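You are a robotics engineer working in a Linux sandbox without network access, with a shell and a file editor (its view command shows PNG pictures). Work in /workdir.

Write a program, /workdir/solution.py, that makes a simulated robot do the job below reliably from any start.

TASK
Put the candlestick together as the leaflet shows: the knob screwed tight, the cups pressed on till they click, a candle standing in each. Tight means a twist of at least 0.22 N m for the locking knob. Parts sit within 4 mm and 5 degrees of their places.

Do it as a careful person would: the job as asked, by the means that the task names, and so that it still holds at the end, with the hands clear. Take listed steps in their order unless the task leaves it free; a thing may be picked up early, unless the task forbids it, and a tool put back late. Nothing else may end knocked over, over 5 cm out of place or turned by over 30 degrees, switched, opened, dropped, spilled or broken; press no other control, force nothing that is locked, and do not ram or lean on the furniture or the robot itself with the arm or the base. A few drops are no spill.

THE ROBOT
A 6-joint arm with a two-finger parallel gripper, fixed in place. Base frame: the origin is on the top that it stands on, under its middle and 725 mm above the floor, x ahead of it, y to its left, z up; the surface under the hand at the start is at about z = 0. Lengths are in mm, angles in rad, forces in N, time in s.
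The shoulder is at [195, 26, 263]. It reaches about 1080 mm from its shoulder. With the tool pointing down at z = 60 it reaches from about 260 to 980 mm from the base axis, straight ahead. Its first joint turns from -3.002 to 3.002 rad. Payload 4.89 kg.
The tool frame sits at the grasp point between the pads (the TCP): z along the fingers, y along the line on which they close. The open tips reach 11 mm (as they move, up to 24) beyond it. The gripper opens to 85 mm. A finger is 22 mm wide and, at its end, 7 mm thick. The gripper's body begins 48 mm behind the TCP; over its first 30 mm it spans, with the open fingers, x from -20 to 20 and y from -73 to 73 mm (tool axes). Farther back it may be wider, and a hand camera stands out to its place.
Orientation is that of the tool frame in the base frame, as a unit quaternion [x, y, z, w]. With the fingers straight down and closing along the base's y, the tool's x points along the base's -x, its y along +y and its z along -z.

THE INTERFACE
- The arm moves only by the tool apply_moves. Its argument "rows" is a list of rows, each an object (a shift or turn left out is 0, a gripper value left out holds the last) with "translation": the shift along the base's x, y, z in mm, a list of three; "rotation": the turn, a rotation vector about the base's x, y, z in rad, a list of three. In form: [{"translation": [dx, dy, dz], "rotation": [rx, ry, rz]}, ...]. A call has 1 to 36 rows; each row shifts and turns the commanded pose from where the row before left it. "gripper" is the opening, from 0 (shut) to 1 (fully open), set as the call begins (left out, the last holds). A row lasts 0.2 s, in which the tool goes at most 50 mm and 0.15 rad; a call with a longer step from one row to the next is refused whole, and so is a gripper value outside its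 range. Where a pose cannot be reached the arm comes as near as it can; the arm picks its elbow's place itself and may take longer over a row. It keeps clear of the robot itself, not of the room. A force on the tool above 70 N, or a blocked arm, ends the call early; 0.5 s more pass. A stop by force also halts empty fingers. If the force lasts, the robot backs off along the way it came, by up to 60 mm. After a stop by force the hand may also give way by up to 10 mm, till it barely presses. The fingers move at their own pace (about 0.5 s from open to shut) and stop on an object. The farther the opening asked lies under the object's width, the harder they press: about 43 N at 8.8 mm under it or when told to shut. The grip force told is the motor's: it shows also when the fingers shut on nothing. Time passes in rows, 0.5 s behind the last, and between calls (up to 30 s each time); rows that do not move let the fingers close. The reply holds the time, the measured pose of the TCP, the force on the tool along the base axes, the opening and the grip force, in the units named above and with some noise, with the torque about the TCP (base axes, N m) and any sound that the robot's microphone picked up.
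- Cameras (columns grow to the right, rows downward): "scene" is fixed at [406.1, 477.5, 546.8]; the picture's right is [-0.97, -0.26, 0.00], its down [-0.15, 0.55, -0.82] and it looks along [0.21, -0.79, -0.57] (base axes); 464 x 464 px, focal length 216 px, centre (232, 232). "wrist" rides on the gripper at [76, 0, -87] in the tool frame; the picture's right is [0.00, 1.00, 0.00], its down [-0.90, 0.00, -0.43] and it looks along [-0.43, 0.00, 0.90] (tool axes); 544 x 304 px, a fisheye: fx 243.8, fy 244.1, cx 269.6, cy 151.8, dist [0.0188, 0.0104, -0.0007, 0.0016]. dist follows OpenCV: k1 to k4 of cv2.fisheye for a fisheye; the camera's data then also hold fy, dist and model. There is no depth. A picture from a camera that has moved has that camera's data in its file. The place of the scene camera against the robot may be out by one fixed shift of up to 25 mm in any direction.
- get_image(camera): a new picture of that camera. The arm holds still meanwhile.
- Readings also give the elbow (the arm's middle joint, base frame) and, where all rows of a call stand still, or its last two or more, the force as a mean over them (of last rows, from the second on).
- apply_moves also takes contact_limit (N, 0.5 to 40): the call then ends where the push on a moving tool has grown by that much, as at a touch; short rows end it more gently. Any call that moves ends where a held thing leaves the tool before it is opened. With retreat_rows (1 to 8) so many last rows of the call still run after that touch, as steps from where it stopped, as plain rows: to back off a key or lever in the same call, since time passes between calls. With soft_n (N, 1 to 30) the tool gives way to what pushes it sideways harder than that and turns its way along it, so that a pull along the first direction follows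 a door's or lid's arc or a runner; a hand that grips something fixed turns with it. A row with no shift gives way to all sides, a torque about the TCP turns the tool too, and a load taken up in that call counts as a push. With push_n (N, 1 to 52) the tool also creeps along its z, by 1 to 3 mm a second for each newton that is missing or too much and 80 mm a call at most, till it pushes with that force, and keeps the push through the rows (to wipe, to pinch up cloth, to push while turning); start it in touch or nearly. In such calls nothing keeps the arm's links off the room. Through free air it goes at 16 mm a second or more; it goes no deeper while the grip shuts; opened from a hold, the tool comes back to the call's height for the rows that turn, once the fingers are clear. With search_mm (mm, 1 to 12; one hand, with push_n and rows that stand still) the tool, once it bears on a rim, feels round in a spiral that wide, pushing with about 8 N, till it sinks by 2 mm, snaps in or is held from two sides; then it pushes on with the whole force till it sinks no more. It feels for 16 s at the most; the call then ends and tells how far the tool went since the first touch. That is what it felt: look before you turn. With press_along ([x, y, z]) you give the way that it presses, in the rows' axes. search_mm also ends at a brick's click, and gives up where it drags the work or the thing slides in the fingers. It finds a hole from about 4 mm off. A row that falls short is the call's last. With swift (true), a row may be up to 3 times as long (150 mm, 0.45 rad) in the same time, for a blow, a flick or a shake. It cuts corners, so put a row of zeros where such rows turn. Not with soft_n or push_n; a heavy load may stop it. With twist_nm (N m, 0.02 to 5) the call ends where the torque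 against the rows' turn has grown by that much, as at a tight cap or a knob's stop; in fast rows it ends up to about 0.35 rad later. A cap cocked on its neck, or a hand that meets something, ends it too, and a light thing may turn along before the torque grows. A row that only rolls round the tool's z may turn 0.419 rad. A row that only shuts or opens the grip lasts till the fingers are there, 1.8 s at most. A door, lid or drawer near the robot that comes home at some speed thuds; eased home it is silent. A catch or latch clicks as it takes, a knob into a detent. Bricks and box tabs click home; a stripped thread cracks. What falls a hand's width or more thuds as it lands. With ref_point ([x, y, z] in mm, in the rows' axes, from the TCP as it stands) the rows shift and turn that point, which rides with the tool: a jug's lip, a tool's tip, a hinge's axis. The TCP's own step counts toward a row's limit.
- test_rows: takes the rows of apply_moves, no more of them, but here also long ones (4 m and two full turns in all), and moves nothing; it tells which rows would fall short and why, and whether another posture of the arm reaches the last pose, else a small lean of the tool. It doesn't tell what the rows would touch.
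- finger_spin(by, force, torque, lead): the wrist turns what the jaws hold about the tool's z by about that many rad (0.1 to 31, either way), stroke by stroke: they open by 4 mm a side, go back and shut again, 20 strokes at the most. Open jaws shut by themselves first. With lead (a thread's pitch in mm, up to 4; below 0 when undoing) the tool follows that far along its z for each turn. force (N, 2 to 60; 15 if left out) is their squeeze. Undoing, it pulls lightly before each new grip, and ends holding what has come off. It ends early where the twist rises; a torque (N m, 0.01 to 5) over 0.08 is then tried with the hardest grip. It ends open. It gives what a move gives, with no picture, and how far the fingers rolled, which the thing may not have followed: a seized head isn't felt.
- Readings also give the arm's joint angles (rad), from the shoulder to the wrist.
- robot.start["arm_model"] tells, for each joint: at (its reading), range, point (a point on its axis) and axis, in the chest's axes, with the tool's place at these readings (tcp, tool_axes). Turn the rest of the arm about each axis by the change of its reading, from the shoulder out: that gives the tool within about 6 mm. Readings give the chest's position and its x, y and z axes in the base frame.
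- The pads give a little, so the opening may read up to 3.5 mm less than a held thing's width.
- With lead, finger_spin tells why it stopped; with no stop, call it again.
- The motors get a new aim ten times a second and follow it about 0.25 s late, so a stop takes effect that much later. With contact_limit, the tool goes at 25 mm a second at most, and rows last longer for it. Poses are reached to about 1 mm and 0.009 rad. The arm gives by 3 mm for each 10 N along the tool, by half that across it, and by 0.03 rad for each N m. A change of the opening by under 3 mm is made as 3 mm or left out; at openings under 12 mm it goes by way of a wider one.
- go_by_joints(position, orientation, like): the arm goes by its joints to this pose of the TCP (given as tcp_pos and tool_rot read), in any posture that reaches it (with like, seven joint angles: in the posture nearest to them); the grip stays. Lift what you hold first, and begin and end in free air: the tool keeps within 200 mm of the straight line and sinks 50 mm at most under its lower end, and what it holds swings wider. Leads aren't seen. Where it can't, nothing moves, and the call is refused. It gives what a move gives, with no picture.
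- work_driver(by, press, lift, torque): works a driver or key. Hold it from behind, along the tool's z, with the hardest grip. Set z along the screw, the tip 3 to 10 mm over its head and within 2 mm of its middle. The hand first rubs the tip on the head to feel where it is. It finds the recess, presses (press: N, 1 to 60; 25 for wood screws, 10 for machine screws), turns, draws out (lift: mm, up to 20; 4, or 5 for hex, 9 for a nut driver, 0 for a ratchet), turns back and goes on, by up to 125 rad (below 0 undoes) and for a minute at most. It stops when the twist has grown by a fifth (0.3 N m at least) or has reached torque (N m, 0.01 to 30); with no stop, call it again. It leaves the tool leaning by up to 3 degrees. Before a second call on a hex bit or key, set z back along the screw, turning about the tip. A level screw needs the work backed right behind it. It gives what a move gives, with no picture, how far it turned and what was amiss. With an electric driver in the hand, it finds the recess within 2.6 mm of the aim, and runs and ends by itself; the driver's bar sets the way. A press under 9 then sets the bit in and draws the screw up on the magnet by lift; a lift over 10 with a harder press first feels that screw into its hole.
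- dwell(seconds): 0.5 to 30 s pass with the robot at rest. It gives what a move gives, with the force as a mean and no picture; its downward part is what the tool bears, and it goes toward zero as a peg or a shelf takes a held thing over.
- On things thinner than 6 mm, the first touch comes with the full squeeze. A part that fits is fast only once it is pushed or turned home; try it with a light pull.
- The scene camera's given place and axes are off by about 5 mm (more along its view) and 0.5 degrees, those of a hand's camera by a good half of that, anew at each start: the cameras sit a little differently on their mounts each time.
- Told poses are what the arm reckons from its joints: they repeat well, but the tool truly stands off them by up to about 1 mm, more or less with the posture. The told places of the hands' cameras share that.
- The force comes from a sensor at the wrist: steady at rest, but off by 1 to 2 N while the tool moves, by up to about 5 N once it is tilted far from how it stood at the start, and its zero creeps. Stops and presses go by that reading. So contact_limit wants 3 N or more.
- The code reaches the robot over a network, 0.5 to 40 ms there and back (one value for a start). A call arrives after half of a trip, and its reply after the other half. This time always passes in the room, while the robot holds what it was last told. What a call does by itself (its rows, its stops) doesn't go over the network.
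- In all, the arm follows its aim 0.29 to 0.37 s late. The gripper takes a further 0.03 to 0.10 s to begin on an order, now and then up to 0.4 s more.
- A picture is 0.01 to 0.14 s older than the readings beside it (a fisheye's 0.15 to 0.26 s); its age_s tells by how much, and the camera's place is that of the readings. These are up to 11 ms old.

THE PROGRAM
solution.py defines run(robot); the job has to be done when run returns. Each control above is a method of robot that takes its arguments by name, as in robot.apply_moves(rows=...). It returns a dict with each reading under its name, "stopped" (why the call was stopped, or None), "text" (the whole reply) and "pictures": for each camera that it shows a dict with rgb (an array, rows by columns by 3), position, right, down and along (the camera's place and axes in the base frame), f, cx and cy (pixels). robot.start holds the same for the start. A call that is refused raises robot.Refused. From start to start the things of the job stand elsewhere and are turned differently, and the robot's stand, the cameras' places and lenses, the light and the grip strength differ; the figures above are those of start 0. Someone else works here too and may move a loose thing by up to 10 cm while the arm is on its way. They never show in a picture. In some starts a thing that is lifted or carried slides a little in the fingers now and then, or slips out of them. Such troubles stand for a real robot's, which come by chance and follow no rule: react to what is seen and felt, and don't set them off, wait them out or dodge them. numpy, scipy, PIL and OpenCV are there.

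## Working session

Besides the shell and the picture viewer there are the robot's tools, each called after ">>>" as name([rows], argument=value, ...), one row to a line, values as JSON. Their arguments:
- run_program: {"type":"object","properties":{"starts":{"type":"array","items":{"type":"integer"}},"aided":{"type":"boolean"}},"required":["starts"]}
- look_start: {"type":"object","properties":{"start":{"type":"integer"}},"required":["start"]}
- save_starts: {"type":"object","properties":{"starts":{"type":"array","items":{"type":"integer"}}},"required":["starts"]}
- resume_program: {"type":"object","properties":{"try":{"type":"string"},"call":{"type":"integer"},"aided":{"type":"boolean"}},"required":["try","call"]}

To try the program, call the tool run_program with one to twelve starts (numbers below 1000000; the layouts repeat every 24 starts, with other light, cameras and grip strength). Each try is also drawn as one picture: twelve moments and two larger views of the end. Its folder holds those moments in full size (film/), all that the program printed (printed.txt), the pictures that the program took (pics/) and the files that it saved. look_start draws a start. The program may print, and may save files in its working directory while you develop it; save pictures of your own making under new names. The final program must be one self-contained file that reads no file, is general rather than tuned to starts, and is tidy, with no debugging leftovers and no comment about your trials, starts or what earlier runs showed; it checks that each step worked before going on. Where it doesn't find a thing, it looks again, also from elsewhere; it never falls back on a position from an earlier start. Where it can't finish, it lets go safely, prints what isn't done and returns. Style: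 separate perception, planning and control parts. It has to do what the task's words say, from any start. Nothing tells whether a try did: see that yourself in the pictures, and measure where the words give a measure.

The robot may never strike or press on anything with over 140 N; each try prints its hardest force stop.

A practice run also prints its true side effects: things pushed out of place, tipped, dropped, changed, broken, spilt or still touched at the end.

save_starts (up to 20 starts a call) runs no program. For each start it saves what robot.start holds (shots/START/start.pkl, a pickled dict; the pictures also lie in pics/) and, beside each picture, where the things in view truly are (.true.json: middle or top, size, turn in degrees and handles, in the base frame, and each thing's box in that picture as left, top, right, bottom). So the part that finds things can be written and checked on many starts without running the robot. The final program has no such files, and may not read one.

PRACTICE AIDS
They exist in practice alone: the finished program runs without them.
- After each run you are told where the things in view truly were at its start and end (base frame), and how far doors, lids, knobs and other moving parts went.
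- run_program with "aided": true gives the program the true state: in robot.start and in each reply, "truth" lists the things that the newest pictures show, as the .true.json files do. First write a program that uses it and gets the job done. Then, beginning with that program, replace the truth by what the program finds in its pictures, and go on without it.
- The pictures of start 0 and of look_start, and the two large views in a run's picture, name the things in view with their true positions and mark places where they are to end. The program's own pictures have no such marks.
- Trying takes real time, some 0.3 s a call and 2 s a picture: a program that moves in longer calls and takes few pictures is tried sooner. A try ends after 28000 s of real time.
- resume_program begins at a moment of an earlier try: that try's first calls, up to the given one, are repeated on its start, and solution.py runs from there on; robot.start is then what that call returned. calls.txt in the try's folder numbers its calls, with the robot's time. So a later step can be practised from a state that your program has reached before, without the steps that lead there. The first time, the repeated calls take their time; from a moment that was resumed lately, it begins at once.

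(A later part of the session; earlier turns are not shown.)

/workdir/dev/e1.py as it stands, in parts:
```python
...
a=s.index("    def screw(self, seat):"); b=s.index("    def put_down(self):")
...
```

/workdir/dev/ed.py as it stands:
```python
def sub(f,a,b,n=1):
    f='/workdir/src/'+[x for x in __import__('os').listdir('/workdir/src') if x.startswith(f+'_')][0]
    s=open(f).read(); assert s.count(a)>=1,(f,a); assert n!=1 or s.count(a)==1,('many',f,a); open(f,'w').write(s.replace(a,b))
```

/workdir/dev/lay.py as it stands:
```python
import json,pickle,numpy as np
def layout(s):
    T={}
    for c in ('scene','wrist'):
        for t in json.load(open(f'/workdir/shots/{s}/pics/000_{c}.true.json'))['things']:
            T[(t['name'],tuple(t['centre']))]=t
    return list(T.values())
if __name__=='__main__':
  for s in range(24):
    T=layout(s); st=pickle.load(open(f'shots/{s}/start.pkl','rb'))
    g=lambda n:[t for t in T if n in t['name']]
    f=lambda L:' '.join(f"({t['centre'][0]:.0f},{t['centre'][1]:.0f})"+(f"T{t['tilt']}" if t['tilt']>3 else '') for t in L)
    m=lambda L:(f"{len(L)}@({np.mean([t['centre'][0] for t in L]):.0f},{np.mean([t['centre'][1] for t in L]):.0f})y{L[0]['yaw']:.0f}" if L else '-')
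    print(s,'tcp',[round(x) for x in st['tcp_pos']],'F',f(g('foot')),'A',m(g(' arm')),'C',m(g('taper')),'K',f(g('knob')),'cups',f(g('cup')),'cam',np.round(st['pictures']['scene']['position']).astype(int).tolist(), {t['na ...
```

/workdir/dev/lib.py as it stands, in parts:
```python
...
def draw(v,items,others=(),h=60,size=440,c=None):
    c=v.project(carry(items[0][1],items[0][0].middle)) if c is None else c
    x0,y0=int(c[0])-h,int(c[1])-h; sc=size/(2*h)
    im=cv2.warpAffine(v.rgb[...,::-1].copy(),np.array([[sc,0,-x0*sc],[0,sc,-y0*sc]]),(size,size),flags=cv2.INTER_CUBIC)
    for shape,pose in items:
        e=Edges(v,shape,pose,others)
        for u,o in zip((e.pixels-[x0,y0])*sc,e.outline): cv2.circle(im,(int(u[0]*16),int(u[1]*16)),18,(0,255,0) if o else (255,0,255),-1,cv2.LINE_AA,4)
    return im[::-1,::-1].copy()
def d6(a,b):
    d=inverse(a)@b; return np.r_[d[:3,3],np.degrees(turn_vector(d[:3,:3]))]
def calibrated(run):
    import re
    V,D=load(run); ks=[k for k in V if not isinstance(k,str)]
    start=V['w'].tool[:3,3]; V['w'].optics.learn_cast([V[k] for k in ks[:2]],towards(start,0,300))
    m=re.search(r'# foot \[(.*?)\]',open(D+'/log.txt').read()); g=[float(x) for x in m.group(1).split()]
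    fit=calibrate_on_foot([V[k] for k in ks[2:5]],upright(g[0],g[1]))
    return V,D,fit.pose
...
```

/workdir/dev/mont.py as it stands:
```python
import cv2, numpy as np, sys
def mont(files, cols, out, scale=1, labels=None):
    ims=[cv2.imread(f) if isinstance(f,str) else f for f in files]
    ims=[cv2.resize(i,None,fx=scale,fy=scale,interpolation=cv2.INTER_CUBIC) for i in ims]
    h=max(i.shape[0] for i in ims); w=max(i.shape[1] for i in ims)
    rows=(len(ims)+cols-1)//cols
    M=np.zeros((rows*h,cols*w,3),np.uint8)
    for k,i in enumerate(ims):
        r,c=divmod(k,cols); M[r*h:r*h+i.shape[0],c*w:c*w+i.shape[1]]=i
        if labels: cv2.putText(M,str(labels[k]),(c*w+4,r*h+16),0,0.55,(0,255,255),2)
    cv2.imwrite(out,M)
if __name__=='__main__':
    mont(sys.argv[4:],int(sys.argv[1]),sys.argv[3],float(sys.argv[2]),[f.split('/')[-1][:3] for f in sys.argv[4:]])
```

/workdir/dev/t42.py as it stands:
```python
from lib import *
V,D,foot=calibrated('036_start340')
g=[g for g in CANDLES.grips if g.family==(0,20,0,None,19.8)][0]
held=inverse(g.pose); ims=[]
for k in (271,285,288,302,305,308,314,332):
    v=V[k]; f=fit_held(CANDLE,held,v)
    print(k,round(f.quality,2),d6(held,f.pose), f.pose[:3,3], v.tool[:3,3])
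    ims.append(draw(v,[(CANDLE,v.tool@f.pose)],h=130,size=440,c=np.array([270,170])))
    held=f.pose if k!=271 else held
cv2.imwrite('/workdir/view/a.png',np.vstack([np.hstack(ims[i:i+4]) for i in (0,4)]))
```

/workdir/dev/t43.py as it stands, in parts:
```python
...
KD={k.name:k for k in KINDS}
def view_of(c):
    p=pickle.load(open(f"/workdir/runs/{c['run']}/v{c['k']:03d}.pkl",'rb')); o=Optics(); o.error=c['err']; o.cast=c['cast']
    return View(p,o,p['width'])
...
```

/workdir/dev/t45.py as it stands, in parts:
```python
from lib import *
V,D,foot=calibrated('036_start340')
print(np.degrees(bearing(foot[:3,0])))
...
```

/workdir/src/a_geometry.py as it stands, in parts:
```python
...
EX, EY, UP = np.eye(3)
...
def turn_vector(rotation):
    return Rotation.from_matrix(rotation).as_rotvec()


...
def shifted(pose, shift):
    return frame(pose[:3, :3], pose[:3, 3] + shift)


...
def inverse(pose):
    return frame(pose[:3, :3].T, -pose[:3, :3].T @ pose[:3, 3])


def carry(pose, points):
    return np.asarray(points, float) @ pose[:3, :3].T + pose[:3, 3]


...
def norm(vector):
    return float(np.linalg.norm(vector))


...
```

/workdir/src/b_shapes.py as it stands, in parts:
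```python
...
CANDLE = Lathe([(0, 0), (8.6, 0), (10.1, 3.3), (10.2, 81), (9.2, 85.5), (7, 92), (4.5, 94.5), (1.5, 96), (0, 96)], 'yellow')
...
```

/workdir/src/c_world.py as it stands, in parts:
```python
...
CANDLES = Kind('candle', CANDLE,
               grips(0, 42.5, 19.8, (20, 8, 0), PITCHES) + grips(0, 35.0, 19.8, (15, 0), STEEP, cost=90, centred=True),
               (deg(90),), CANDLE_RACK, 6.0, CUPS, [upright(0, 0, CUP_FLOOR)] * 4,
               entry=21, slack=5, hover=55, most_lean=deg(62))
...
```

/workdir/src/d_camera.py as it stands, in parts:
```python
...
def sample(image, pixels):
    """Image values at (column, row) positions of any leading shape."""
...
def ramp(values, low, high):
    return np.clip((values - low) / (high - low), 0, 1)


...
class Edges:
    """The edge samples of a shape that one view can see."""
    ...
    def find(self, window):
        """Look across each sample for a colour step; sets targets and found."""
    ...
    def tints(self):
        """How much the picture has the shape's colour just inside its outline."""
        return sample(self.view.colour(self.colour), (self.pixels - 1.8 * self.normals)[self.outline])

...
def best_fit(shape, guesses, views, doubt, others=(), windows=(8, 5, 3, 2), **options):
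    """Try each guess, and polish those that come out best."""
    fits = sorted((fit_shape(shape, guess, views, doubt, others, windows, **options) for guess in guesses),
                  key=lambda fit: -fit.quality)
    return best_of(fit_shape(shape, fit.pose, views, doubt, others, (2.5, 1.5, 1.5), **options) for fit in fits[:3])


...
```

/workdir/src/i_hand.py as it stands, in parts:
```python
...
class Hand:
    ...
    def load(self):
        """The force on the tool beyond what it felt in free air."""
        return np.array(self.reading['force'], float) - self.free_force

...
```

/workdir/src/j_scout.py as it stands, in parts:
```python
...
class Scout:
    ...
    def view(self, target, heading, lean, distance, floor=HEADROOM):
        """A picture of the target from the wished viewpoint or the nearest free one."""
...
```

```bash
cd /workdir && cat dev/lib.py dev/ed.py dev/t43.py dev/t44.py; cp -r src bak/src_h; cd dev && time python t42.py
```

```text
import sys,pickle,time,glob,json,os
for _f in sorted(glob.glob('/workdir/src/[a-z]_*.py')): exec(compile(open(_f).read(),_f,'exec'))
def note(*a): pass
sys.path.insert(0,'/workdir/dev')
from mont import mont
from lay import layout
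np.set_printoptions(precision=2,suppress=True,linewidth=200)
def load(run):
    D=sorted(glob.glob(f'/workdir/runs/{run}'))[-1]; O={'fisheye':Optics(),None:Optics()}; V={}
    st=pickle.load(open(D+'/start.pkl','rb'))
    V['s']=View(st['pictures']['scene'],O[None]); V['w']=View(st['pictures']['wrist'],O['fisheye'],st['grip_width'])
    for f in sorted(glob.glob(D+'/v*.pkl')):
        p=pickle.load(open(f,'rb')); m=p.get('model') if p.get('model')=='fisheye' else None
        V[int(os.path.basename(f)[1:-4])]=View(p,O[m],p['width'] if m else None)
    return V,D
def draw(v,items,others=(),h=60,size=440,c=None):
    c=v.project(carry(items[0][1],items[0][0].middle)) if c is None else c
    x0,y0=int(c[0])-h,int(c[1])-h; sc=size/(2*h)
    im=cv2.warpAffine(v.rgb[...,::-1].copy(),np.array([[sc,0,-x0*sc],[0,sc,-y0*sc]]),(size,size),flags=cv2.INTER_CUBIC)
    for shape,pose in items:
        e=Edges(v,shape,pose,others)
        for u,o in zip((e.pixels-[x0,y0])*sc,e.outline): cv2.circle(im,(int(u[0]*16),int(u[1]*16)),18,(0,255,0) if o else (255,0,255),-1,cv2.LINE_AA,4)
    return im[::-1,::-1].copy()
def d6(a,b):
    d=inverse(a)@b; return np.r_[d[:3,3],np.degrees(turn_vector(d[:3,:3]))]
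def calibrated(run):
    import re
    V,D=load(run); ks=[k for k in V if not isinstance(k,str)]
    start=V['w'].tool[:3,3]; V['w'].optics.learn_cast([V[k] for k in ks[:2]],towards(start,0,300))
    m=re.search(r'# foot \[(.*?)\]',open(D+'/log.txt').read()); g=[float(x) for x in m.group(1).split()]
    fit=calibrate_on_foot([V[k] for k in ks[2:5]],upright(g[0],g[1]))
    return V,D,fit.pose
def rebuild(run,stock,kind,mounted):
    import re
    V,D,foot=calibrated(run); w=World(); w.foot=foot
    m=re.findall(r'# leaflet \(\[(.*?)\] (.*?)\)',open(D+'/log.txt').read())[-1]; L=upright(*map(float,m[0].split()),0,deg(float(m[1])))
    w.fixtures.update({LEAFLET:L,WALL:L}); S=Scout(None,w); ks=[k for k in V if not isinstance(k,str)]
    S.take_stock([V[k] for k in ks[:8]])
    for k,i in mounted: w.mounted[k,i]=inverse(foot)@w.seat(k,i)
    S.take_stock([V[k] for k in stock],kind)
    return V,w,S
def sub(f,a,b,n=1):
    f='/workdir/src/'+[x for x in __import__('os').listdir('/workdir/src') if x.startswith(f+'_')][0]
    s=open(f).read(); assert s.count(a)>=1,(f,a); assert n!=1 or s.count(a)==1,('many',f,a); open(f,'w').write(s.replace(a,b))
from lib import *
import re
KD={k.name:k for k in KINDS}
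def view_of(c):
    p=pickle.load(open(f"/workdir/runs/{c['run']}/v{c['k']:03d}.pkl",'rb')); o=Optics(); o.error=c['err']; o.cast=c['cast']
    return View(p,o,p['width'])
def others_of(c):
    w=World(); w.foot=c['foot']; kind=KD[c['kind']]
    for k in KINDS:
        if k is kind and k is not ARMS and k is not CUPS: break
        for i in range(len(k.seats)):
            w.mounted[k,i]=inverse(w.foot)@w.seat(k,i)
        if k is kind: break
    S=w.candlestick()
    if kind in (ARMS,CUPS):   # the seat below is empty
        v=view_of(c); m=carry(v.tool@c['held'],kind.shape.middle)
        S=[s for s in S if not (s[0] is kind.shape and norm((carry(s[1],s[0].middle)-m)[:2])<30)]
    return S
def job(c):
    v=view_of(c); sh=KD[c['kind']].shape
    f=fit_held(sh,c['held'],v)
    return dict(c,pose=f.pose,q=f.quality)
if __name__=='__main__':
    from multiprocessing import Pool
    R=[c for c in pickle.load(open('/tmp/held.pkl','rb')) if c['kind']!='arm' and c['run'] not in ('031_start311','032_start337')]
    with Pool(2) as p: O=p.map(job,R,8)
    pickle.dump(O,open('/tmp/held_new.pkl','wb'))
from t43 import *
O=pickle.load(open('/tmp/held_new.pkl','rb'))
for kn,k in KD.items():
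    S=[c for c in O if c['kind']==kn]; old=np.array([float(c['note'].split()[1]) for c in S]); new=np.array([c['q'] for c in S])
    if S: print(kn,len(S),'old',np.percentile(old,[0,5,50]).round(2),'new',np.percentile(new,[0,5,50]).round(2))
for i,c in enumerate(O):
    sh=KD[c['kind']].shape
    a=re.findall(r'\[(.*?)\]',c['note']); om,orot=(np.array(list(map(float,x.split()))) for x in a)
    nm=carry(c['pose'],sh.middle)-carry(c['held'],sh.middle); nr=np.degrees(turn_vector(c['pose'][:3,:3]@c['held'][:3,:3].T))
    if norm(om-nm)>2.5 or norm(orot-nr)>2.5: print(i,c['run'],c['k'],c['fam'],'|',c['note'],'| new %.2f'%c['q'],nm.round(1),nr.round(1))

print('changed poses now:')
for i,c in enumerate(O):
    sh=KD[c['kind']].shape
    nm=carry(c['pose'],sh.middle)-carry(c['held'],sh.middle); nr=np.degrees(turn_vector(c['pose'][:3,:3]@c['held'][:3,:3].T))
    if norm(nm)>3.5 or norm(nr)>2.5: print(i,c['run'],c['k'],c['fam'],c['kind'],'%.2f'%c['q'],nm.round(1),nr.round(1))
271 0.86 [ 0.09  0.12 -0.24 -0.05  0.07 -0.  ] [-0.09  0.12 66.21] [ 397.   -272.33  237.89]
285 0.76 [  4.25  -0.   -12.24   0.12  -0.16  -0.  ] [-4.25 -0.   78.22] [ 319.48 -405.38  238.03]
288 0.74 [-0.97 -0.01  3.35 -0.14  0.1   0.  ] [-3.27 -0.02 74.87] [ 318.96 -408.05  250.64]
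302 0.67 [ 25.68   0.19  -2.98   0.08 -27.2    0.02] [-28.96   0.16  77.82] [ 319.25 -408.91  250.13]
305 0.59 [ 33.4    0.26   0.57   0.05 -21.13   0.03] [-58.39   0.42  62.02] [ 264.09 -286.18  428.79]
308 0.67 [-31.87   0.07  -6.14   0.01  19.45  -0.04] [-41.82   0.5   89.93] [ 305.58 -274.33  429.29]
314 0.42 [ 5.05 -0.09 -2.27 -0.02 -0.    0.  ] [-47.33   0.41  89.47] [ 325.13 -404.73  253.38]
332 0.58 [ 11.16  -0.14 -13.78  -0.01 -10.5    0.02] [-63.77   0.3   96.14] [ 388.24 -398.91  267.49]
real	0m17.738s
user	0m17.729s
sys	0m0.251s
```

View /workdir/view/a.png

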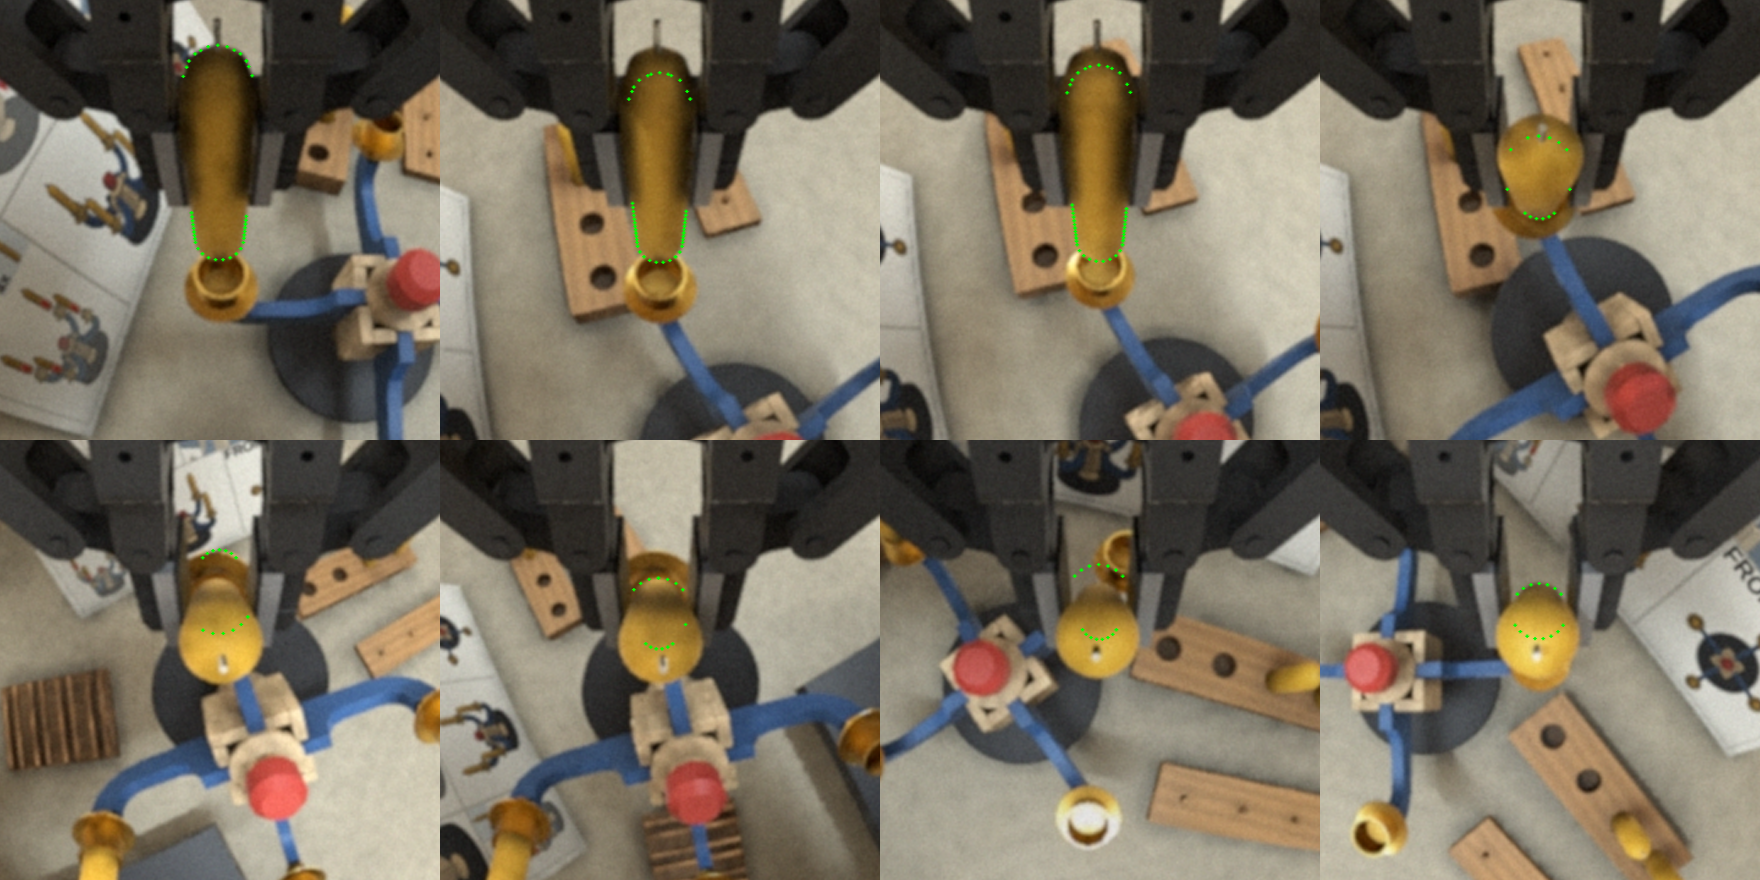

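```bash
cd /workdir/dev && cat > t46.py <<'E'
from lib import *
V,D,foot=calibrated('036_start340')
g=[g for g in CANDLES.grips if g.family==(0,20,0,None,19.8)][0]
held=inverse(g.pose); ims=[]
pads=6*UP
for k in (271,285,288):
    v=V[k]
    options = dict(axes=v.tool[:3, :3], pivot=carry(inverse(held), pads))
    for z in (0,3,6,12):
      for loose in (0.004,):
        f=best_fit(CANDLE,[v.tool@shifted(held,z*UP)],[v],[1.5,0.4,1.5,0.004,loose,0.004],windows=(7,4,2.5,1.5),**options)
        e=Edges(v,CANDLE,f.pose).find(1.5)
        print(k,z,round(f.quality,2),d6(held,inverse(v.tool)@f.pose),len(e.local),e.tints().mean().round(2),(np.abs(e.offsets)<0.8).mean().round(2), e.strength.mean().round(2))
        ims.append(draw(v,[(CANDLE,f.pose)],h=80,size=440,c=np.array([270,200])))
cv2.imwrite('/workdir/view/a.png',np.vstack([np.hstack(ims[i:i+4]) for i in (0,4,8)]))
E
python t46.py
```

```text
271 0 0.83 [ 0.01  0.13 -0.15 -0.03  0.05  0.  ] 38 0.77 0.97 1.0
271 3 0.86 [ 0.17  0.14 -0.34 -0.04  0.12  0.  ] 39 0.79 0.95 1.0
271 6 0.72 [ 2.17  0.19 -6.59  0.05 -0.12  0.  ] 42 0.97 0.81 0.77
271 12 0.65 [  1.48   0.16 -13.94  -0.03  -0.09  -0.  ] 44 0.87 0.73 0.7
285 0 0.74 [-0.7   0.33  0.07  0.06  0.06  0.  ] 38 0.77 0.82 0.95
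285 3 0.74 [-0.4   0.28 -0.26  0.02  0.13 -0.  ] 38 0.8 0.82 0.95
285 6 0.74 [ 2.44  0.02 -6.7  -0.09 -0.08  0.  ] 42 0.99 0.86 0.78
285 12 0.76 [  4.25  -0.   -12.24   0.12  -0.16  -0.  ] 44 0.99 0.84 0.82
288 0 0.6 [ 0.14  0.09 -0.43 -0.08  0.02 -0.  ] 39 0.89 0.74 0.83
288 3 0.67 [ 0.97  0.01 -0.99 -0.14  0.04 -0.  ] 38 0.89 0.76 0.85
288 6 0.76 [ 2.31 -0.02 -6.45  0.09 -0.05 -0.  ] 42 0.98 0.86 0.75
288 12 0.64 [  1.97  -0.02 -13.86   0.05  -0.05  -0.  ] 43 0.97 0.67 0.67
```

View /workdir/view/a.png

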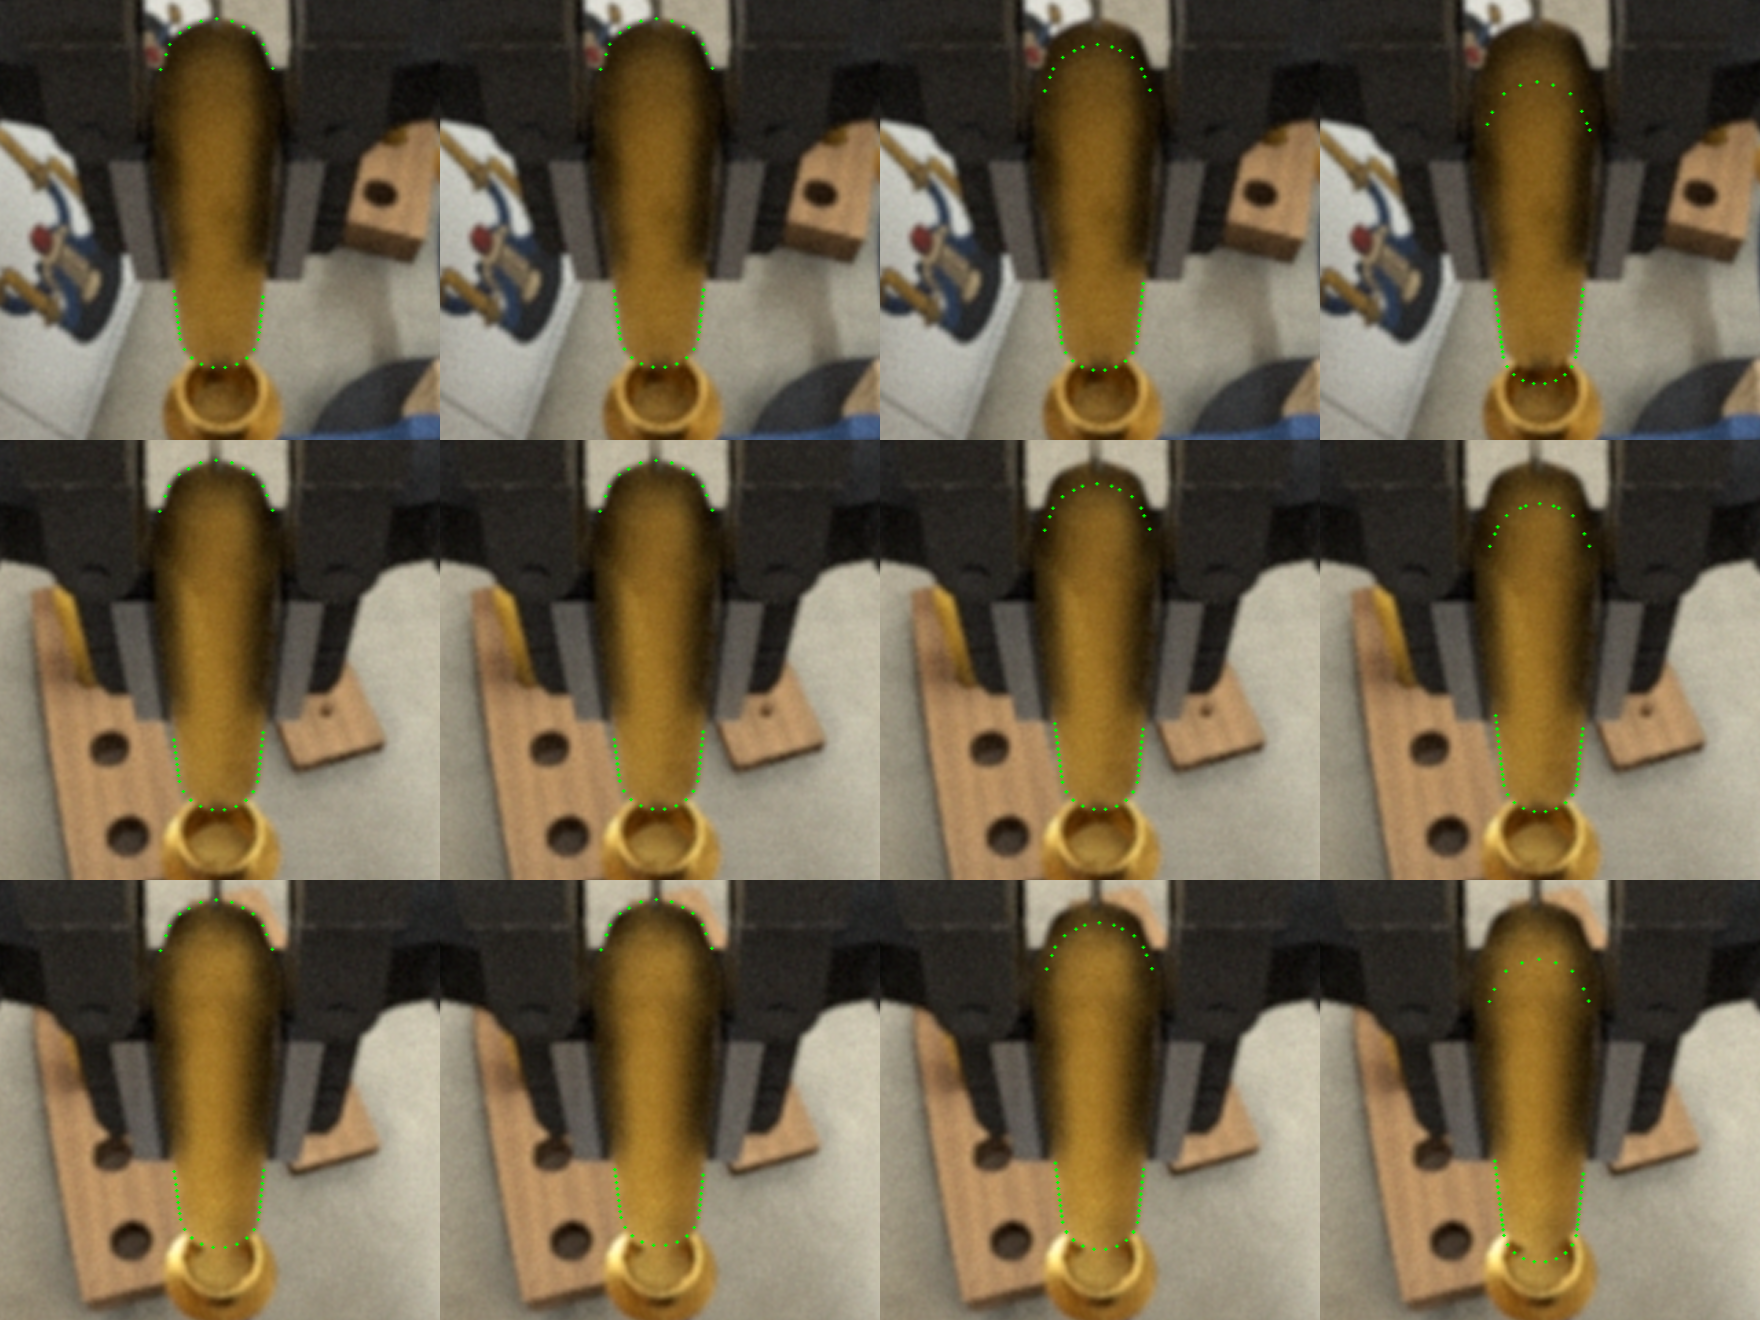

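```bash
cd /workdir/dev && cat > t47.py <<'E'
from lib import *
V,D,foot=calibrated('036_start340')
g=[g for g in CANDLES.grips if g.family==(0,20,0,None,19.8)][0]
held=inverse(g.pose); ims=[]
pads=6*UP
def prom(e,d=3):
    along = e.normals[:, None, ::-1] * [1, -1]
    def step(o):
        P=[sum(sample(e.view.smooth,(e.targets+(o+s)*e.normals)[:,None]+k*along) for k in (-1,0,1))[:,0]/3 for s in (-.5,.5)]
        return np.linalg.norm(P[1]-P[0],axis=1)
    return step(0),step(-d),step(d)
for k in (271,285,288):
    v=V[k]
    options = dict(axes=v.tool[:3, :3], pivot=carry(inverse(held), pads))
    for z in (0,6,12):
        f=best_fit(CANDLE,[v.tool@shifted(held,z*UP)],[v],[1.5,0.4,1.5,0.004,0.004,0.004],windows=(7,4,2.5,1.5),**options)
        e=Edges(v,CANDLE,f.pose).find(1.5); a,b,c=prom(e); top=e.local[:,2]>70
        print(k,z,round(f.quality,2))
        print('  top peak',a[top].round(),'\n  prom',(a-np.minimum(b,c))[top].round(),'\n  prom mean',(a-(b+c)/2)[top].round())
        print('  low peak',a[~top].round(),'\n  prom',(a-np.minimum(b,c))[~top].round(),'\n  prom mean',(a-(b+c)/2)[~top].round())
E
python t47.py
```

```text
271 0 0.83
  top peak [43. 73. 19. 36. 78. 13. 72. 61. 49. 82. 12. 86. 51.] 
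  prom [39. 69. 18. 34. 73. 11. 69. 54. 40. 76.  8. 80. 49.] 
  prom mean [35. 67. 17. 31. 57.  3. 66. 54. 40. 75.  2. 78. 45.]
  low peak [25. 28. 29. 26. 21. 13. 24. 17. 26. 29. 28. 31. 30. 31. 29. 31. 35. 27. 29. 27. 24. 23. 27. 30. 29.] 
  prom [22. 26. 26. 24. 18. 11. 23. 15. 21. 24. 25. 28. 26. 27. 23. 26. 30. 25. 26. 22. 18. 16. 22. 28. 24.] 
  prom mean [21. 24. 26. 24. 15.  7. 22. 15. 21. 23. 21. 25. 24. 26. 23. 25. 30. 23. 25. 22. 16. 16. 22. 25. 24.]
271 6 0.72
  top peak [5. 6. 5. 4. 6. 8. 7. 8. 7. 8. 7. 7. 6.] 
  prom [-0. -2.  3. -1.  3.  3. -4.  5.  3.  6.  4.  5.  4.] 
  prom mean [ -1.  -5.   1.  -2.   0.   1. -20.   1.   2.   4.   3.   3.   3.]
  low peak [26. 30. 25. 26. 20. 13. 21.  5. 26. 29. 28. 29. 31. 30. 31. 29. 31. 34. 34. 28. 25. 28. 29. 26. 23. 23. 27. 30. 30.] 
  prom [23. 27. 22. 23. 16. 11. 21.  4. 22. 25. 23. 26. 28. 26. 26. 24. 26. 30. 30. 22. 23. 26. 26. 21. 17. 17. 23. 28. 25.] 
  prom mean [22. 26. 22. 23. 13.  7. 20.  4. 22. 24. 22. 23. 25. 25. 26. 23. 25. 30. 30. 21. 21. 23. 25. 21. 15. 17. 22. 25. 25.]
271 12 0.65
  top peak [ 9. 10. 11.  4.  7.  6.  9.  2.  3.  4.] 
  prom [ 5.  8.  5. -2.  3.  3.  3. -0.  2.  2.] 
  prom mean [ 3.  4.  4. -3.  1.  3.  3. -2.  1.  2.]
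  low peak [26.  7.  4. 11. 22. 13.  3.  1. 18. 26. 24. 28. 30. 28. 29. 31. 30. 31. 29. 32. 35. 34. 25. 25. 26. 26. 29. 28. 26. 23. 24. 28. 30. 30.] 
  prom [23.  4. -5.  6. 18. 10.  1. -6.  8. 22. 19. 25. 25. 22. 26. 28. 26. 27. 23. 27. 31. 29. 23. 23. 23. 24. 26. 25. 20. 17. 18. 23. 28. 25.] 
  prom mean [20. -7. -9.  6. 17.  9. -2. -6.  7. 20. 18. 23. 24. 22. 23. 25. 25. 26. 23. 26. 30. 29. 20. 20. 22. 21. 24. 24. 20. 15. 18. 22. 25. 25.]
285 0 0.74
  top peak [43. 76. 35. 72. 70. 75. 69. 70. 60. 62. 26. 58. 65.] 
  prom [41. 72. 31. 69. 66. 72. 64. 64. 54. 58. 18. 52. 57.] 
  prom mean [39. 71. 26. 68. 65. 70. 62. 63. 53. 56. 15. 50. 57.]
  low peak [11. 12. 18. 29. 21. 20. 25. 27. 33. 29. 27. 27. 26. 23. 20. 18. 15. 15. 11. 11. 13. 14. 12. 12. 13.] 
  prom [10.  8. 13. 27. 19. 14. 22. 25. 28. 24. 24. 24. 22. 19. 16. 12.  9.  9.  9.  8.  8.  9.  7.  6.  7.] 
  prom mean [ 6.  5. 13. 25. 14. 10. 21. 24. 28. 24. 22. 22. 21. 19. 14. 12.  9.  9.  4.  5.  7.  7.  5.  2.  2.]
285 6 0.74
  top peak [ 6. 11.  8.  9.  7.  9.  8.  4.  9.  7.  6.  6.  8.] 
  prom [ 4.  8.  5.  3.  4.  1. -6. -4.  4.  4.  1.  5.  6.] 
  prom mean [  0.   3.   0.   2.   2.  -0. -22. -14.   4.   1.  -1.   2.   4.]
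  low peak [10. 12. 17. 31. 18. 21. 24. 27. 33. 30. 27. 28. 26. 24. 20. 18. 16. 15. 14. 10. 11. 13. 14. 12. 12. 12. 13. 13. 12.] 
  prom [ 6.  8. 13. 28. 14. 15. 22. 26. 29. 25. 24. 25. 22. 21. 16. 14. 10.  9.  7.  7.  8.  7.  9.  8.  7.  7.  8.  8.  7.] 
  prom mean [ 6.  5. 13. 28.  9. 11. 21. 25. 29. 24. 22. 23. 21. 20. 16. 13. 10.  9.  7.  5.  5.  7.  8.  5.  4.  1.  2.  2.  4.]
285 12 0.76
  top peak [ 3. 10. 10. 12.  6. 10. 11.  9.  6.  6.  6.  7.] 
  prom [1. 5. 4. 5. 4. 4. 4. 3. 2. 5. 4. 2.] 
  prom mean [-2.  2.  2.  4.  1.  4.  3.  2.  2.  4.  3.  1.]
  low peak [11. 12. 12. 32. 18. 20. 24. 18. 33. 31. 28. 27. 27. 25. 24. 20. 18. 16. 15. 13. 10. 11. 11. 13. 14. 13. 12. 12. 13. 13. 11. 18.] 
  prom [ 8.  8. 10. 31. 15. 15. 21. 15. 30. 27. 22. 24. 24. 22. 20. 15. 14. 10. 10.  7.  8.  9.  6.  8.  9.  8.  7.  7.  8.  9.  7. 11.] 
  prom mean [ 5.  5.  9. 30.  9. 11. 21. 15. 29. 26. 22. 23. 22. 21. 20. 15. 13. 10.  9.  7.  4.  5.  6.  7.  8.  5.  4.  1.  3.  5.  5.  2.]
288 0 0.6
  top peak [41. 70. 29. 68. 74. 72. 67. 63. 60. 59. 16. 49. 53.] 
  prom [39. 64. 24. 63. 69. 70. 66. 60. 57. 54. 11. 42. 46.] 
  prom mean [38. 61. 19. 63. 66. 69. 61. 56. 54. 51. 10. 40. 43.]
  low peak [ 9. 14.  6. 33.  2.  2. 12.  6. 29. 27. 27. 26. 24. 24. 25. 28. 26. 24. 10. 10. 10.  9.  8.  9. 13. 16.] 
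  prom [ 6. 10.  3. 29.  1.  2. 10.  4. 24. 22. 24. 23. 20. 20. 22. 25. 23. 20.  7.  7.  7.  6.  4.  6.  9. 13.] 
  prom mean [ 5.  9. -1. 24. -0.  1.  9. -1. 24. 22. 23. 23. 20. 19. 21. 24. 22. 20.  7.  7.  7.  6.  4.  5.  9. 13.]
288 6 0.76
  top peak [ 3.  6. 10. 11. 14.  9.  8.  9. 11. 13.  8. 11.  9.] 
  prom [-2.  3.  5.  6. 10. -1. -7. -4.  8.  7.  3.  9.  7.] 
  prom mean [ -3.  -2.   2.   4.   7. -12. -11. -11.   4.   7.   1.   5.   2.]
  low peak [ 9. 24. 18. 29.  2.  2. 11.  4. 31. 28. 27. 28. 26. 24. 24. 26. 28. 26. 24.  9. 10. 11. 10.  9.  8. 10. 14. 16. 12.] 
  prom [ 5. 20. 14. 23.  1.  1. 10.  2. 27. 23. 24. 24. 22. 19. 21. 24. 25. 22. 20.  6.  7.  8.  7.  5.  4.  8. 11. 13.  9.] 
  prom mean [ 5. 19.  3. 20.  0.  0.  9. -1. 26. 23. 22. 23. 22. 19. 20. 22. 24. 22. 20.  6.  7.  7.  7.  5.  3.  6. 11. 13.  9.]
288 12 0.64
  top peak [ 9.  9. 11. 12.  4. 10.  1.  5.  1.] 
  prom [ 5.  6.  6.  4.  2.  3.  1.  3. -1.] 
  prom mean [ 3.  3.  5.  3. -1.  1. -2.  2. -2.]
  low peak [29. 45. 14.  5.  2.  1.  3.  7. 28. 32. 26. 29. 27. 27. 27. 25. 24. 24. 27. 28. 25. 11.  8.  9. 10. 10. 11. 10.  9.  9. 11. 15. 16. 10.] 
  prom [25. 37.  1.  3.  1. -0. -0.  4. 27. 30. 20. 25. 22. 24. 24. 21. 20. 21. 24. 24. 21.  8.  4.  6.  6.  7.  8.  7.  5.  5.  8. 12. 13.  6.] 
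  prom mean [19. 33. -8.  0.  1. -0. -2. -0. 27. 26. 19. 24. 22. 23. 23. 21. 19. 20. 23. 24. 21.  5.  4.  6.  6.  7.  7.  7.  5.  4.  7. 12. 12.  5.]
```

```bash
cd /workdir/dev && ls -la /tmp/held*.pkl && cp /tmp/held_new.pkl /tmp/held_prev.pkl && python - <<'E'
from ed import sub
sub('d',"""        self.strength = np.clip((merit[best] - 2.5) / 9, 0, 1)
""","""        self.contrast = merit[best]
""")
sub('d',"""              pivot=None, calibrate=False):""","""              pivot=None, calibrate=False, full_contrast=3.5):""")
sub('d',"""base's by default) at the pivot.  With calibrate, the camera's mounting is fitted too.
""","""base's by default) at the pivot.  With calibrate, the camera's mounting is fitted too.
    Edges that are fainter than full_contrast count less towards the quality.
""")
sub('d',"""        strength = np.concatenate([e.strength for e in edges])
        if len(strength) < 8:""","""        contrast = np.concatenate([e.contrast for e in edges])
        if len(contrast) < 8:""")
sub('d',"weights = strength / (1","weights = ramp(contrast, 2.5, 11.5) / (1")
sub('d',"share = np.sum((np.abs(misses) < 0.8) & (strength > 0.1)) / (len(misses) + 4)","share = (np.abs(misses) < 0.8) @ ramp(contrast, 3.3, full_contrast) / (len(misses) + 4)")
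sub('d',"sets targets and found.","sets targets and contrast.")
sub('f',"options = dict(axes=view.tool[:3, :3], pivot=carry(inverse(held), pads))","options = dict(axes=view.tool[:3, :3], pivot=carry(inverse(held), pads), full_contrast=20)")
E
python t42.py; (time python t43.py) 2>&1 | tail -3
```

```text
-rw-r--r-- 1 agent agent   368627 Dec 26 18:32 /tmp/held.pkl
-rw-r--r-- 1 agent agent   337742 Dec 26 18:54 /tmp/held_new.pkl
-rw-r--r-- 1 agent agent 34427173 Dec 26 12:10 /tmp/heldcups.pkl
271 0.82 [ 0.12  0.13 -0.28 -0.05  0.1   0.  ] [-0.12  0.13 66.25] [ 397.   -272.33  237.89]
285 0.68 [-0.65  0.35  0.02  0.08  0.09  0.  ] [ 0.65  0.35 65.95] [ 319.48 -405.38  238.03]
288 0.57 [ 0.46 -0.16 -0.29 -0.11  0.01 -0.  ] [ 0.19  0.19 66.24] [ 318.96 -408.05  250.64]
302 0.55 [ 13.55  -0.44  -2.98   0.02 -19.35   0.  ] [-13.35  -0.25  69.25] [ 319.25 -408.91  250.13]
305 0.66 [ 13.58  -0.31   3.83   0.03 -18.12   0.02] [-24.91  -0.56  61.16] [ 264.09 -286.18  428.79]
308 0.6 [ 0.09  0.04  0.77 -0.01  0.   -0.  ] [-24.52  -0.52  60.49] [ 305.58 -274.33  429.29]
314 0.65 [ 1.32  0.62 -1.09 -0.08 -0.   -0.05] [-26.23   0.1   60.56] [ 325.13 -404.73  253.38]
332 0.75 [ 7.37  0.08 -1.12  0.01 -5.42 -0.01] [-32.77   0.17  56.97] [ 388.24 -398.91  267.49]
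real	8m59.871s
user	17m31.110s
sys	0m1.497s
```

```bash
cd /workdir/dev && cat > t48.py <<'E'
from t43 import *
O=pickle.load(open('/tmp/held_new.pkl','rb')); P=pickle.load(open('/tmp/held_prev.pkl','rb'))
for kn,k in KD.items():
    S=[(a['q'],b['q']) for a,b in zip(P,O) if a['kind']==kn]
    if S: print(kn,len(S),'old',np.percentile(np.array(S)[:,0],[0,1,5,25,50]).round(2),'new',np.percentile(np.array(S)[:,1],[0,1,5,25,50]).round(2))
def dd(c):
    sh=KD[c['kind']].shape
    return carry(c['pose'],sh.middle)-carry(c['held'],sh.middle), np.degrees(turn_vector(c['pose'][:3,:3]@c['held'][:3,:3].T))
ims=[]
for i,(a,c) in enumerate(zip(P,O)):
    (om,orot),(nm,nr)=dd(a),dd(c)
    diff=norm(om-nm)>1.8 or norm(orot-nr)>2
    if diff or norm(nm)>3 or norm(nr)>2.5: print('*' if diff else ' ',i,c['run'],c['k'],c['fam'],c['kind'],'old %.2f'%a['q'],om.round(1),orot.round(1),'new %.2f'%c['q'],nm.round(1),nr.round(1))
    if diff:
        v=view_of(c); sh=KD[c['kind']].shape
        ims+=[draw(v,[(sh,v.tool@x['pose'])],h=90,size=360,c=np.array([270,195])) for x in (a,c)]
        cv2.putText(ims[-1],str(i),(5,25),0,0.8,(0,0,255),2)
while len(ims)%4: ims.append(0*ims[0])
if ims: cv2.imwrite('/workdir/view/a.png',np.vstack([np.hstack(ims[i:i+4]) for i in range(0,min(len(ims),20),4)]))
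E
python t48.py
```

```text
knob 65 old [0.35 0.37 0.51 0.74 0.77] new [0.22 0.25 0.39 0.56 0.61]
cup 234 old [0.51 0.56 0.62 0.72 0.77] new [0.39 0.44 0.54 0.63 0.72]
candle 187 old [0.52 0.55 0.74 0.83 0.87] new [0.39 0.53 0.61 0.76 0.82]
  14 026_start221 215 0 10 40 None 26.90 cup old 0.76 [ 2.9 -0.1  4.8] [ 0.1 -0.2 -0.1] new 0.75 [ 2.7 -0.1  5.1] [ 0.1 -0.2 -0.1]
  33 026_start228 231 0 10 0 None 26.90 cup old 0.74 [0.  0.  7.5] [ 0.  -0.1 -0. ] new 0.69 [0.  0.  7.5] [ 0.  -0.1 -0. ]
  43 026_start231 172 0 10 10 None 26.90 cup old 0.62 [-4.  -0.2  3.6] [-0. -0.  0.] new 0.59 [-4.  -0.2  3.6] [-0. -0.  0.]
  53 026_start232 205 0 10 0 None 26.90 cup old 0.72 [-1.3  0.   4. ] [-0. -0.  0.] new 0.70 [-1.3  0.   4. ] [-0. -0.  0.]
  90 028_start241 166 0 10 0 None 26.90 cup old 0.88 [-1.4  0.2  0.1] [-0.  -2.6  0. ] new 0.85 [-1.4  0.2  0.1] [-0.  -2.6  0. ]
  108 028_start244 107 0 11 0 None 32.30 knob old 0.69 [-0.5  0.  19. ] [ 0.  -0.1 -0. ] new 0.58 [-0.5  0.  19. ] [ 0.  -0.1 -0. ]
  110 028_start244 184 0 10 10 None 26.90 cup old 0.68 [-2.5  0.1  1.8] [-0.  -0.1  0. ] new 0.68 [-2.5  0.1  1.8] [-0.  -0.1  0. ]
  122 028_start246 217 0 5 50 None 26.90 cup old 0.73 [-0.5  0.1  0.4] [-0.1 -4.9  0. ] new 0.66 [-0.5  0.1  0.3] [-0.1 -5.3  0.1]
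  123 028_start246 233 0 10 0 None 26.90 cup old 0.77 [0.5 0.  4.1] [ 0.  -0.1  0. ] new 0.72 [0.6 0.1 4. ] [ 0.  -0.1  0. ]
  132 028_start249 155 0 10 20 None 26.90 cup old 0.71 [-2.1 -0.1  1.9] [-0. -0.  0.] new 0.67 [-2.2 -0.   2.1] [-0.1 -0.   0. ]
  144 028_start250 260 0 10 50 None 26.90 cup old 0.73 [-0.7  0.   0.3] [ 0.   3.3 -0. ] new 0.71 [-0.7  0.   0.3] [ 0.   3.3 -0. ]
  170 029_start277 171 0 10 0 None 26.90 cup old 0.77 [-0.5 -0.   5.3] [ 0.1 -0.2  0. ] new 0.75 [-0.5 -0.   5.3] [ 0.1 -0.2  0. ]
  172 029_start277 206 0 10 0 None 26.90 cup old 0.77 [-1.2 -0.  14.9] [ 0.  -0.1  0. ] new 0.71 [-1.2 -0.  14.9] [ 0.  -0.1  0. ]
  180 029_start281 422 0 10 0 None 26.90 cup old 0.89 [-0.5  0.1 -0.5] [ 0.  -2.6  0. ] new 0.88 [-0.5  0.1 -0.6] [ 0.  -2.6  0. ]
  181 029_start281 437 0 10 0 None 26.90 cup old 0.82 [ 0.7  0.  10.9] [-0.  0. -0.] new 0.77 [ 0.7  0.  10.9] [-0.  0. -0.]
  182 029_start281 457 0 10 0 None 26.90 cup old 0.82 [ 0.3 -0.1 15.1] [0.1 0.1 0. ] new 0.73 [ 0.3 -0.1 15.1] [0.1 0.1 0. ]
  186 029_start281 627 0 0 -70 None 19.80 candle old 0.69 [-2.9  0.2  3.1] [-0.1  0.2 -0.2] new 0.53 [-2.8  0.2  3. ] [-0.1  0.2 -0.2]
  196 029_start282 494 0 0 50 None 19.80 candle old 0.52 [ 4.6 -0.  -6.5] [ 0.   0.1 -0. ] new 0.50 [ 4.7 -0.  -6.6] [0.  0.1 0. ]
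* 201 029_start283 330 0 10 0 None 26.90 cup old 0.70 [-1.5 -0.2 -0.3] [ 0.  -0.2 -0. ] new 0.80 [-2.2 -0.1 -0.5] [-0.  -2.3 -0. ]
  203 029_start283 409 0 5 -80 None 26.90 cup old 0.81 [ 5.3 -0.1 10.8] [-0.  33.2 -0. ] new 0.77 [ 4.9 -0.1 12. ] [-0.  34.3 -0. ]
* 204 029_start283 428 0 10 0 None 26.90 cup old 0.85 [-1.6 -0.2  0.4] [-0.  -2.4  0. ] new 0.68 [-0.7 -0.2  0.3] [-0.  -0.2 -0. ]
  205 029_start283 457 0 10 -10 None 26.90 cup old 0.72 [-0.3 -0.   5.3] [ 0. -0.  0.] new 0.58 [-0.3 -0.   5.3] [ 0. -0.  0.]
* 225 030_start272 234 0 10 0 None 26.90 cup old 0.65 [-0.7 -0.  -0.2] [-0.  -0.1  0. ] new 0.78 [-2.  -0.   0.4] [-0.  -2.7  0. ]
  230 030_start272 409 0 10 0 None 26.90 cup old 0.86 [0.4 0.  4.7] [-0.  -0.2  0. ] new 0.81 [0.4 0.  4.7] [-0.  -0.2  0. ]
  273 030_start300 284 0 10 20 None 26.90 cup old 0.71 [-0.7 -0.2  3.2] [-0.  -0.2  0. ] new 0.69 [-0.7 -0.2  3.2] [-0.  -0.2  0. ]
* 275 030_start300 319 0 10 -30 None 26.90 cup old 0.76 [-6.7 -0.  14.2] [-0.   6.3 -0. ] new 0.55 [-0.  -0.2  1.3] [-0.  0. -0.]
  294 031_start305 93 0 11 -20 None 32.30 knob old 0.87 [-2.4  0.1  5.8] [-0.   0.3 -0. ] new 0.58 [-2.3  0.1  5.5] [-0.   0.2 -0. ]
  302 031_start305 481 0 10 -50 None 26.90 cup old 0.68 [2.1 0.1 9.6] [ 0.  26.2  0. ] new 0.54 [2.1 0.1 9.6] [ 0.  26.2  0. ]
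  304 031_start305 545 0 10 -50 None 26.90 cup old 0.77 [ 0.4  0.2 -4.4] [0. 0. 0.] new 0.77 [ 0.4  0.2 -4.4] [0. 0. 0.]
  313 031_start308 627 0 5 -60 None 26.90 cup old 0.79 [ 1.4 -0.2 -2.9] [0.  0.2 0. ] new 0.78 [ 1.4 -0.2 -3. ] [0.  0.1 0. ]
  318 031_start308 937 0 10 -50 None 26.90 cup old 0.81 [ 1.4 -0.1 -3.4] [ 0. -0.  0.] new 0.80 [ 1.4 -0.1 -3.2] [0. 0. 0.]
  358 032_start336 184 0 10 0 None 26.90 cup old 0.86 [-1.1 -0.2 -0.2] [-0.1 -2.7 -0. ] new 0.86 [-1.1 -0.2 -0.2] [-0.1 -2.7 -0. ]
  370 032_start346 251 0 10 -20 None 26.90 cup old 0.81 [-1.5  0.1  4.8] [ 0.  -0.1  0. ] new 0.76 [-1.6  0.1  5. ] [ 0.1 -0.   0. ]
* 374 032_start346 311 0 20 -30 None 19.80 candle old 0.56 [ 0.5 -0.   0.1] [0. 0. 0.] new 0.64 [-1.   0.3  3.2] [-0.1  2.  -0.1]
  380 032_start349 230 0 10 0 None 26.90 cup old 0.80 [ 0.  -0.2  4.4] [-0.  -0.2 -0. ] new 0.75 [ 0.  -0.2  4.4] [-0.  -0.2 -0. ]
  405 036_start340 164 0 9 -100 None 39.00 cup old 0.65 [-1.4  0.1  3. ] [ 0.  0. -0.] new 0.50 [-1.4  0.1  3. ] [ 0.  0. -0.]
  407 036_start340 209 0 10 10 None 26.90 cup old 0.64 [-2.6  0.   1.6] [ 0. -0. -0.] new 0.62 [-2.6  0.   1.6] [ 0. -0. -0.]
* 411 036_start340 285 0 20 0 None 19.80 candle old 0.76 [-4.1 -0.1 12.2] [-0.1 -0.2  0. ] new 0.68 [ 0.6  0.3 -0. ] [-0.1  0.1 -0. ]
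* 419 036_start346 223 0 10 0 None 26.90 cup old 0.66 [-1.3  0.2 -0.1] [ 0.  -0.1  0. ] new 0.76 [-2.2  0.1 -0.1] [ 0.  -2.6  0. ]
```

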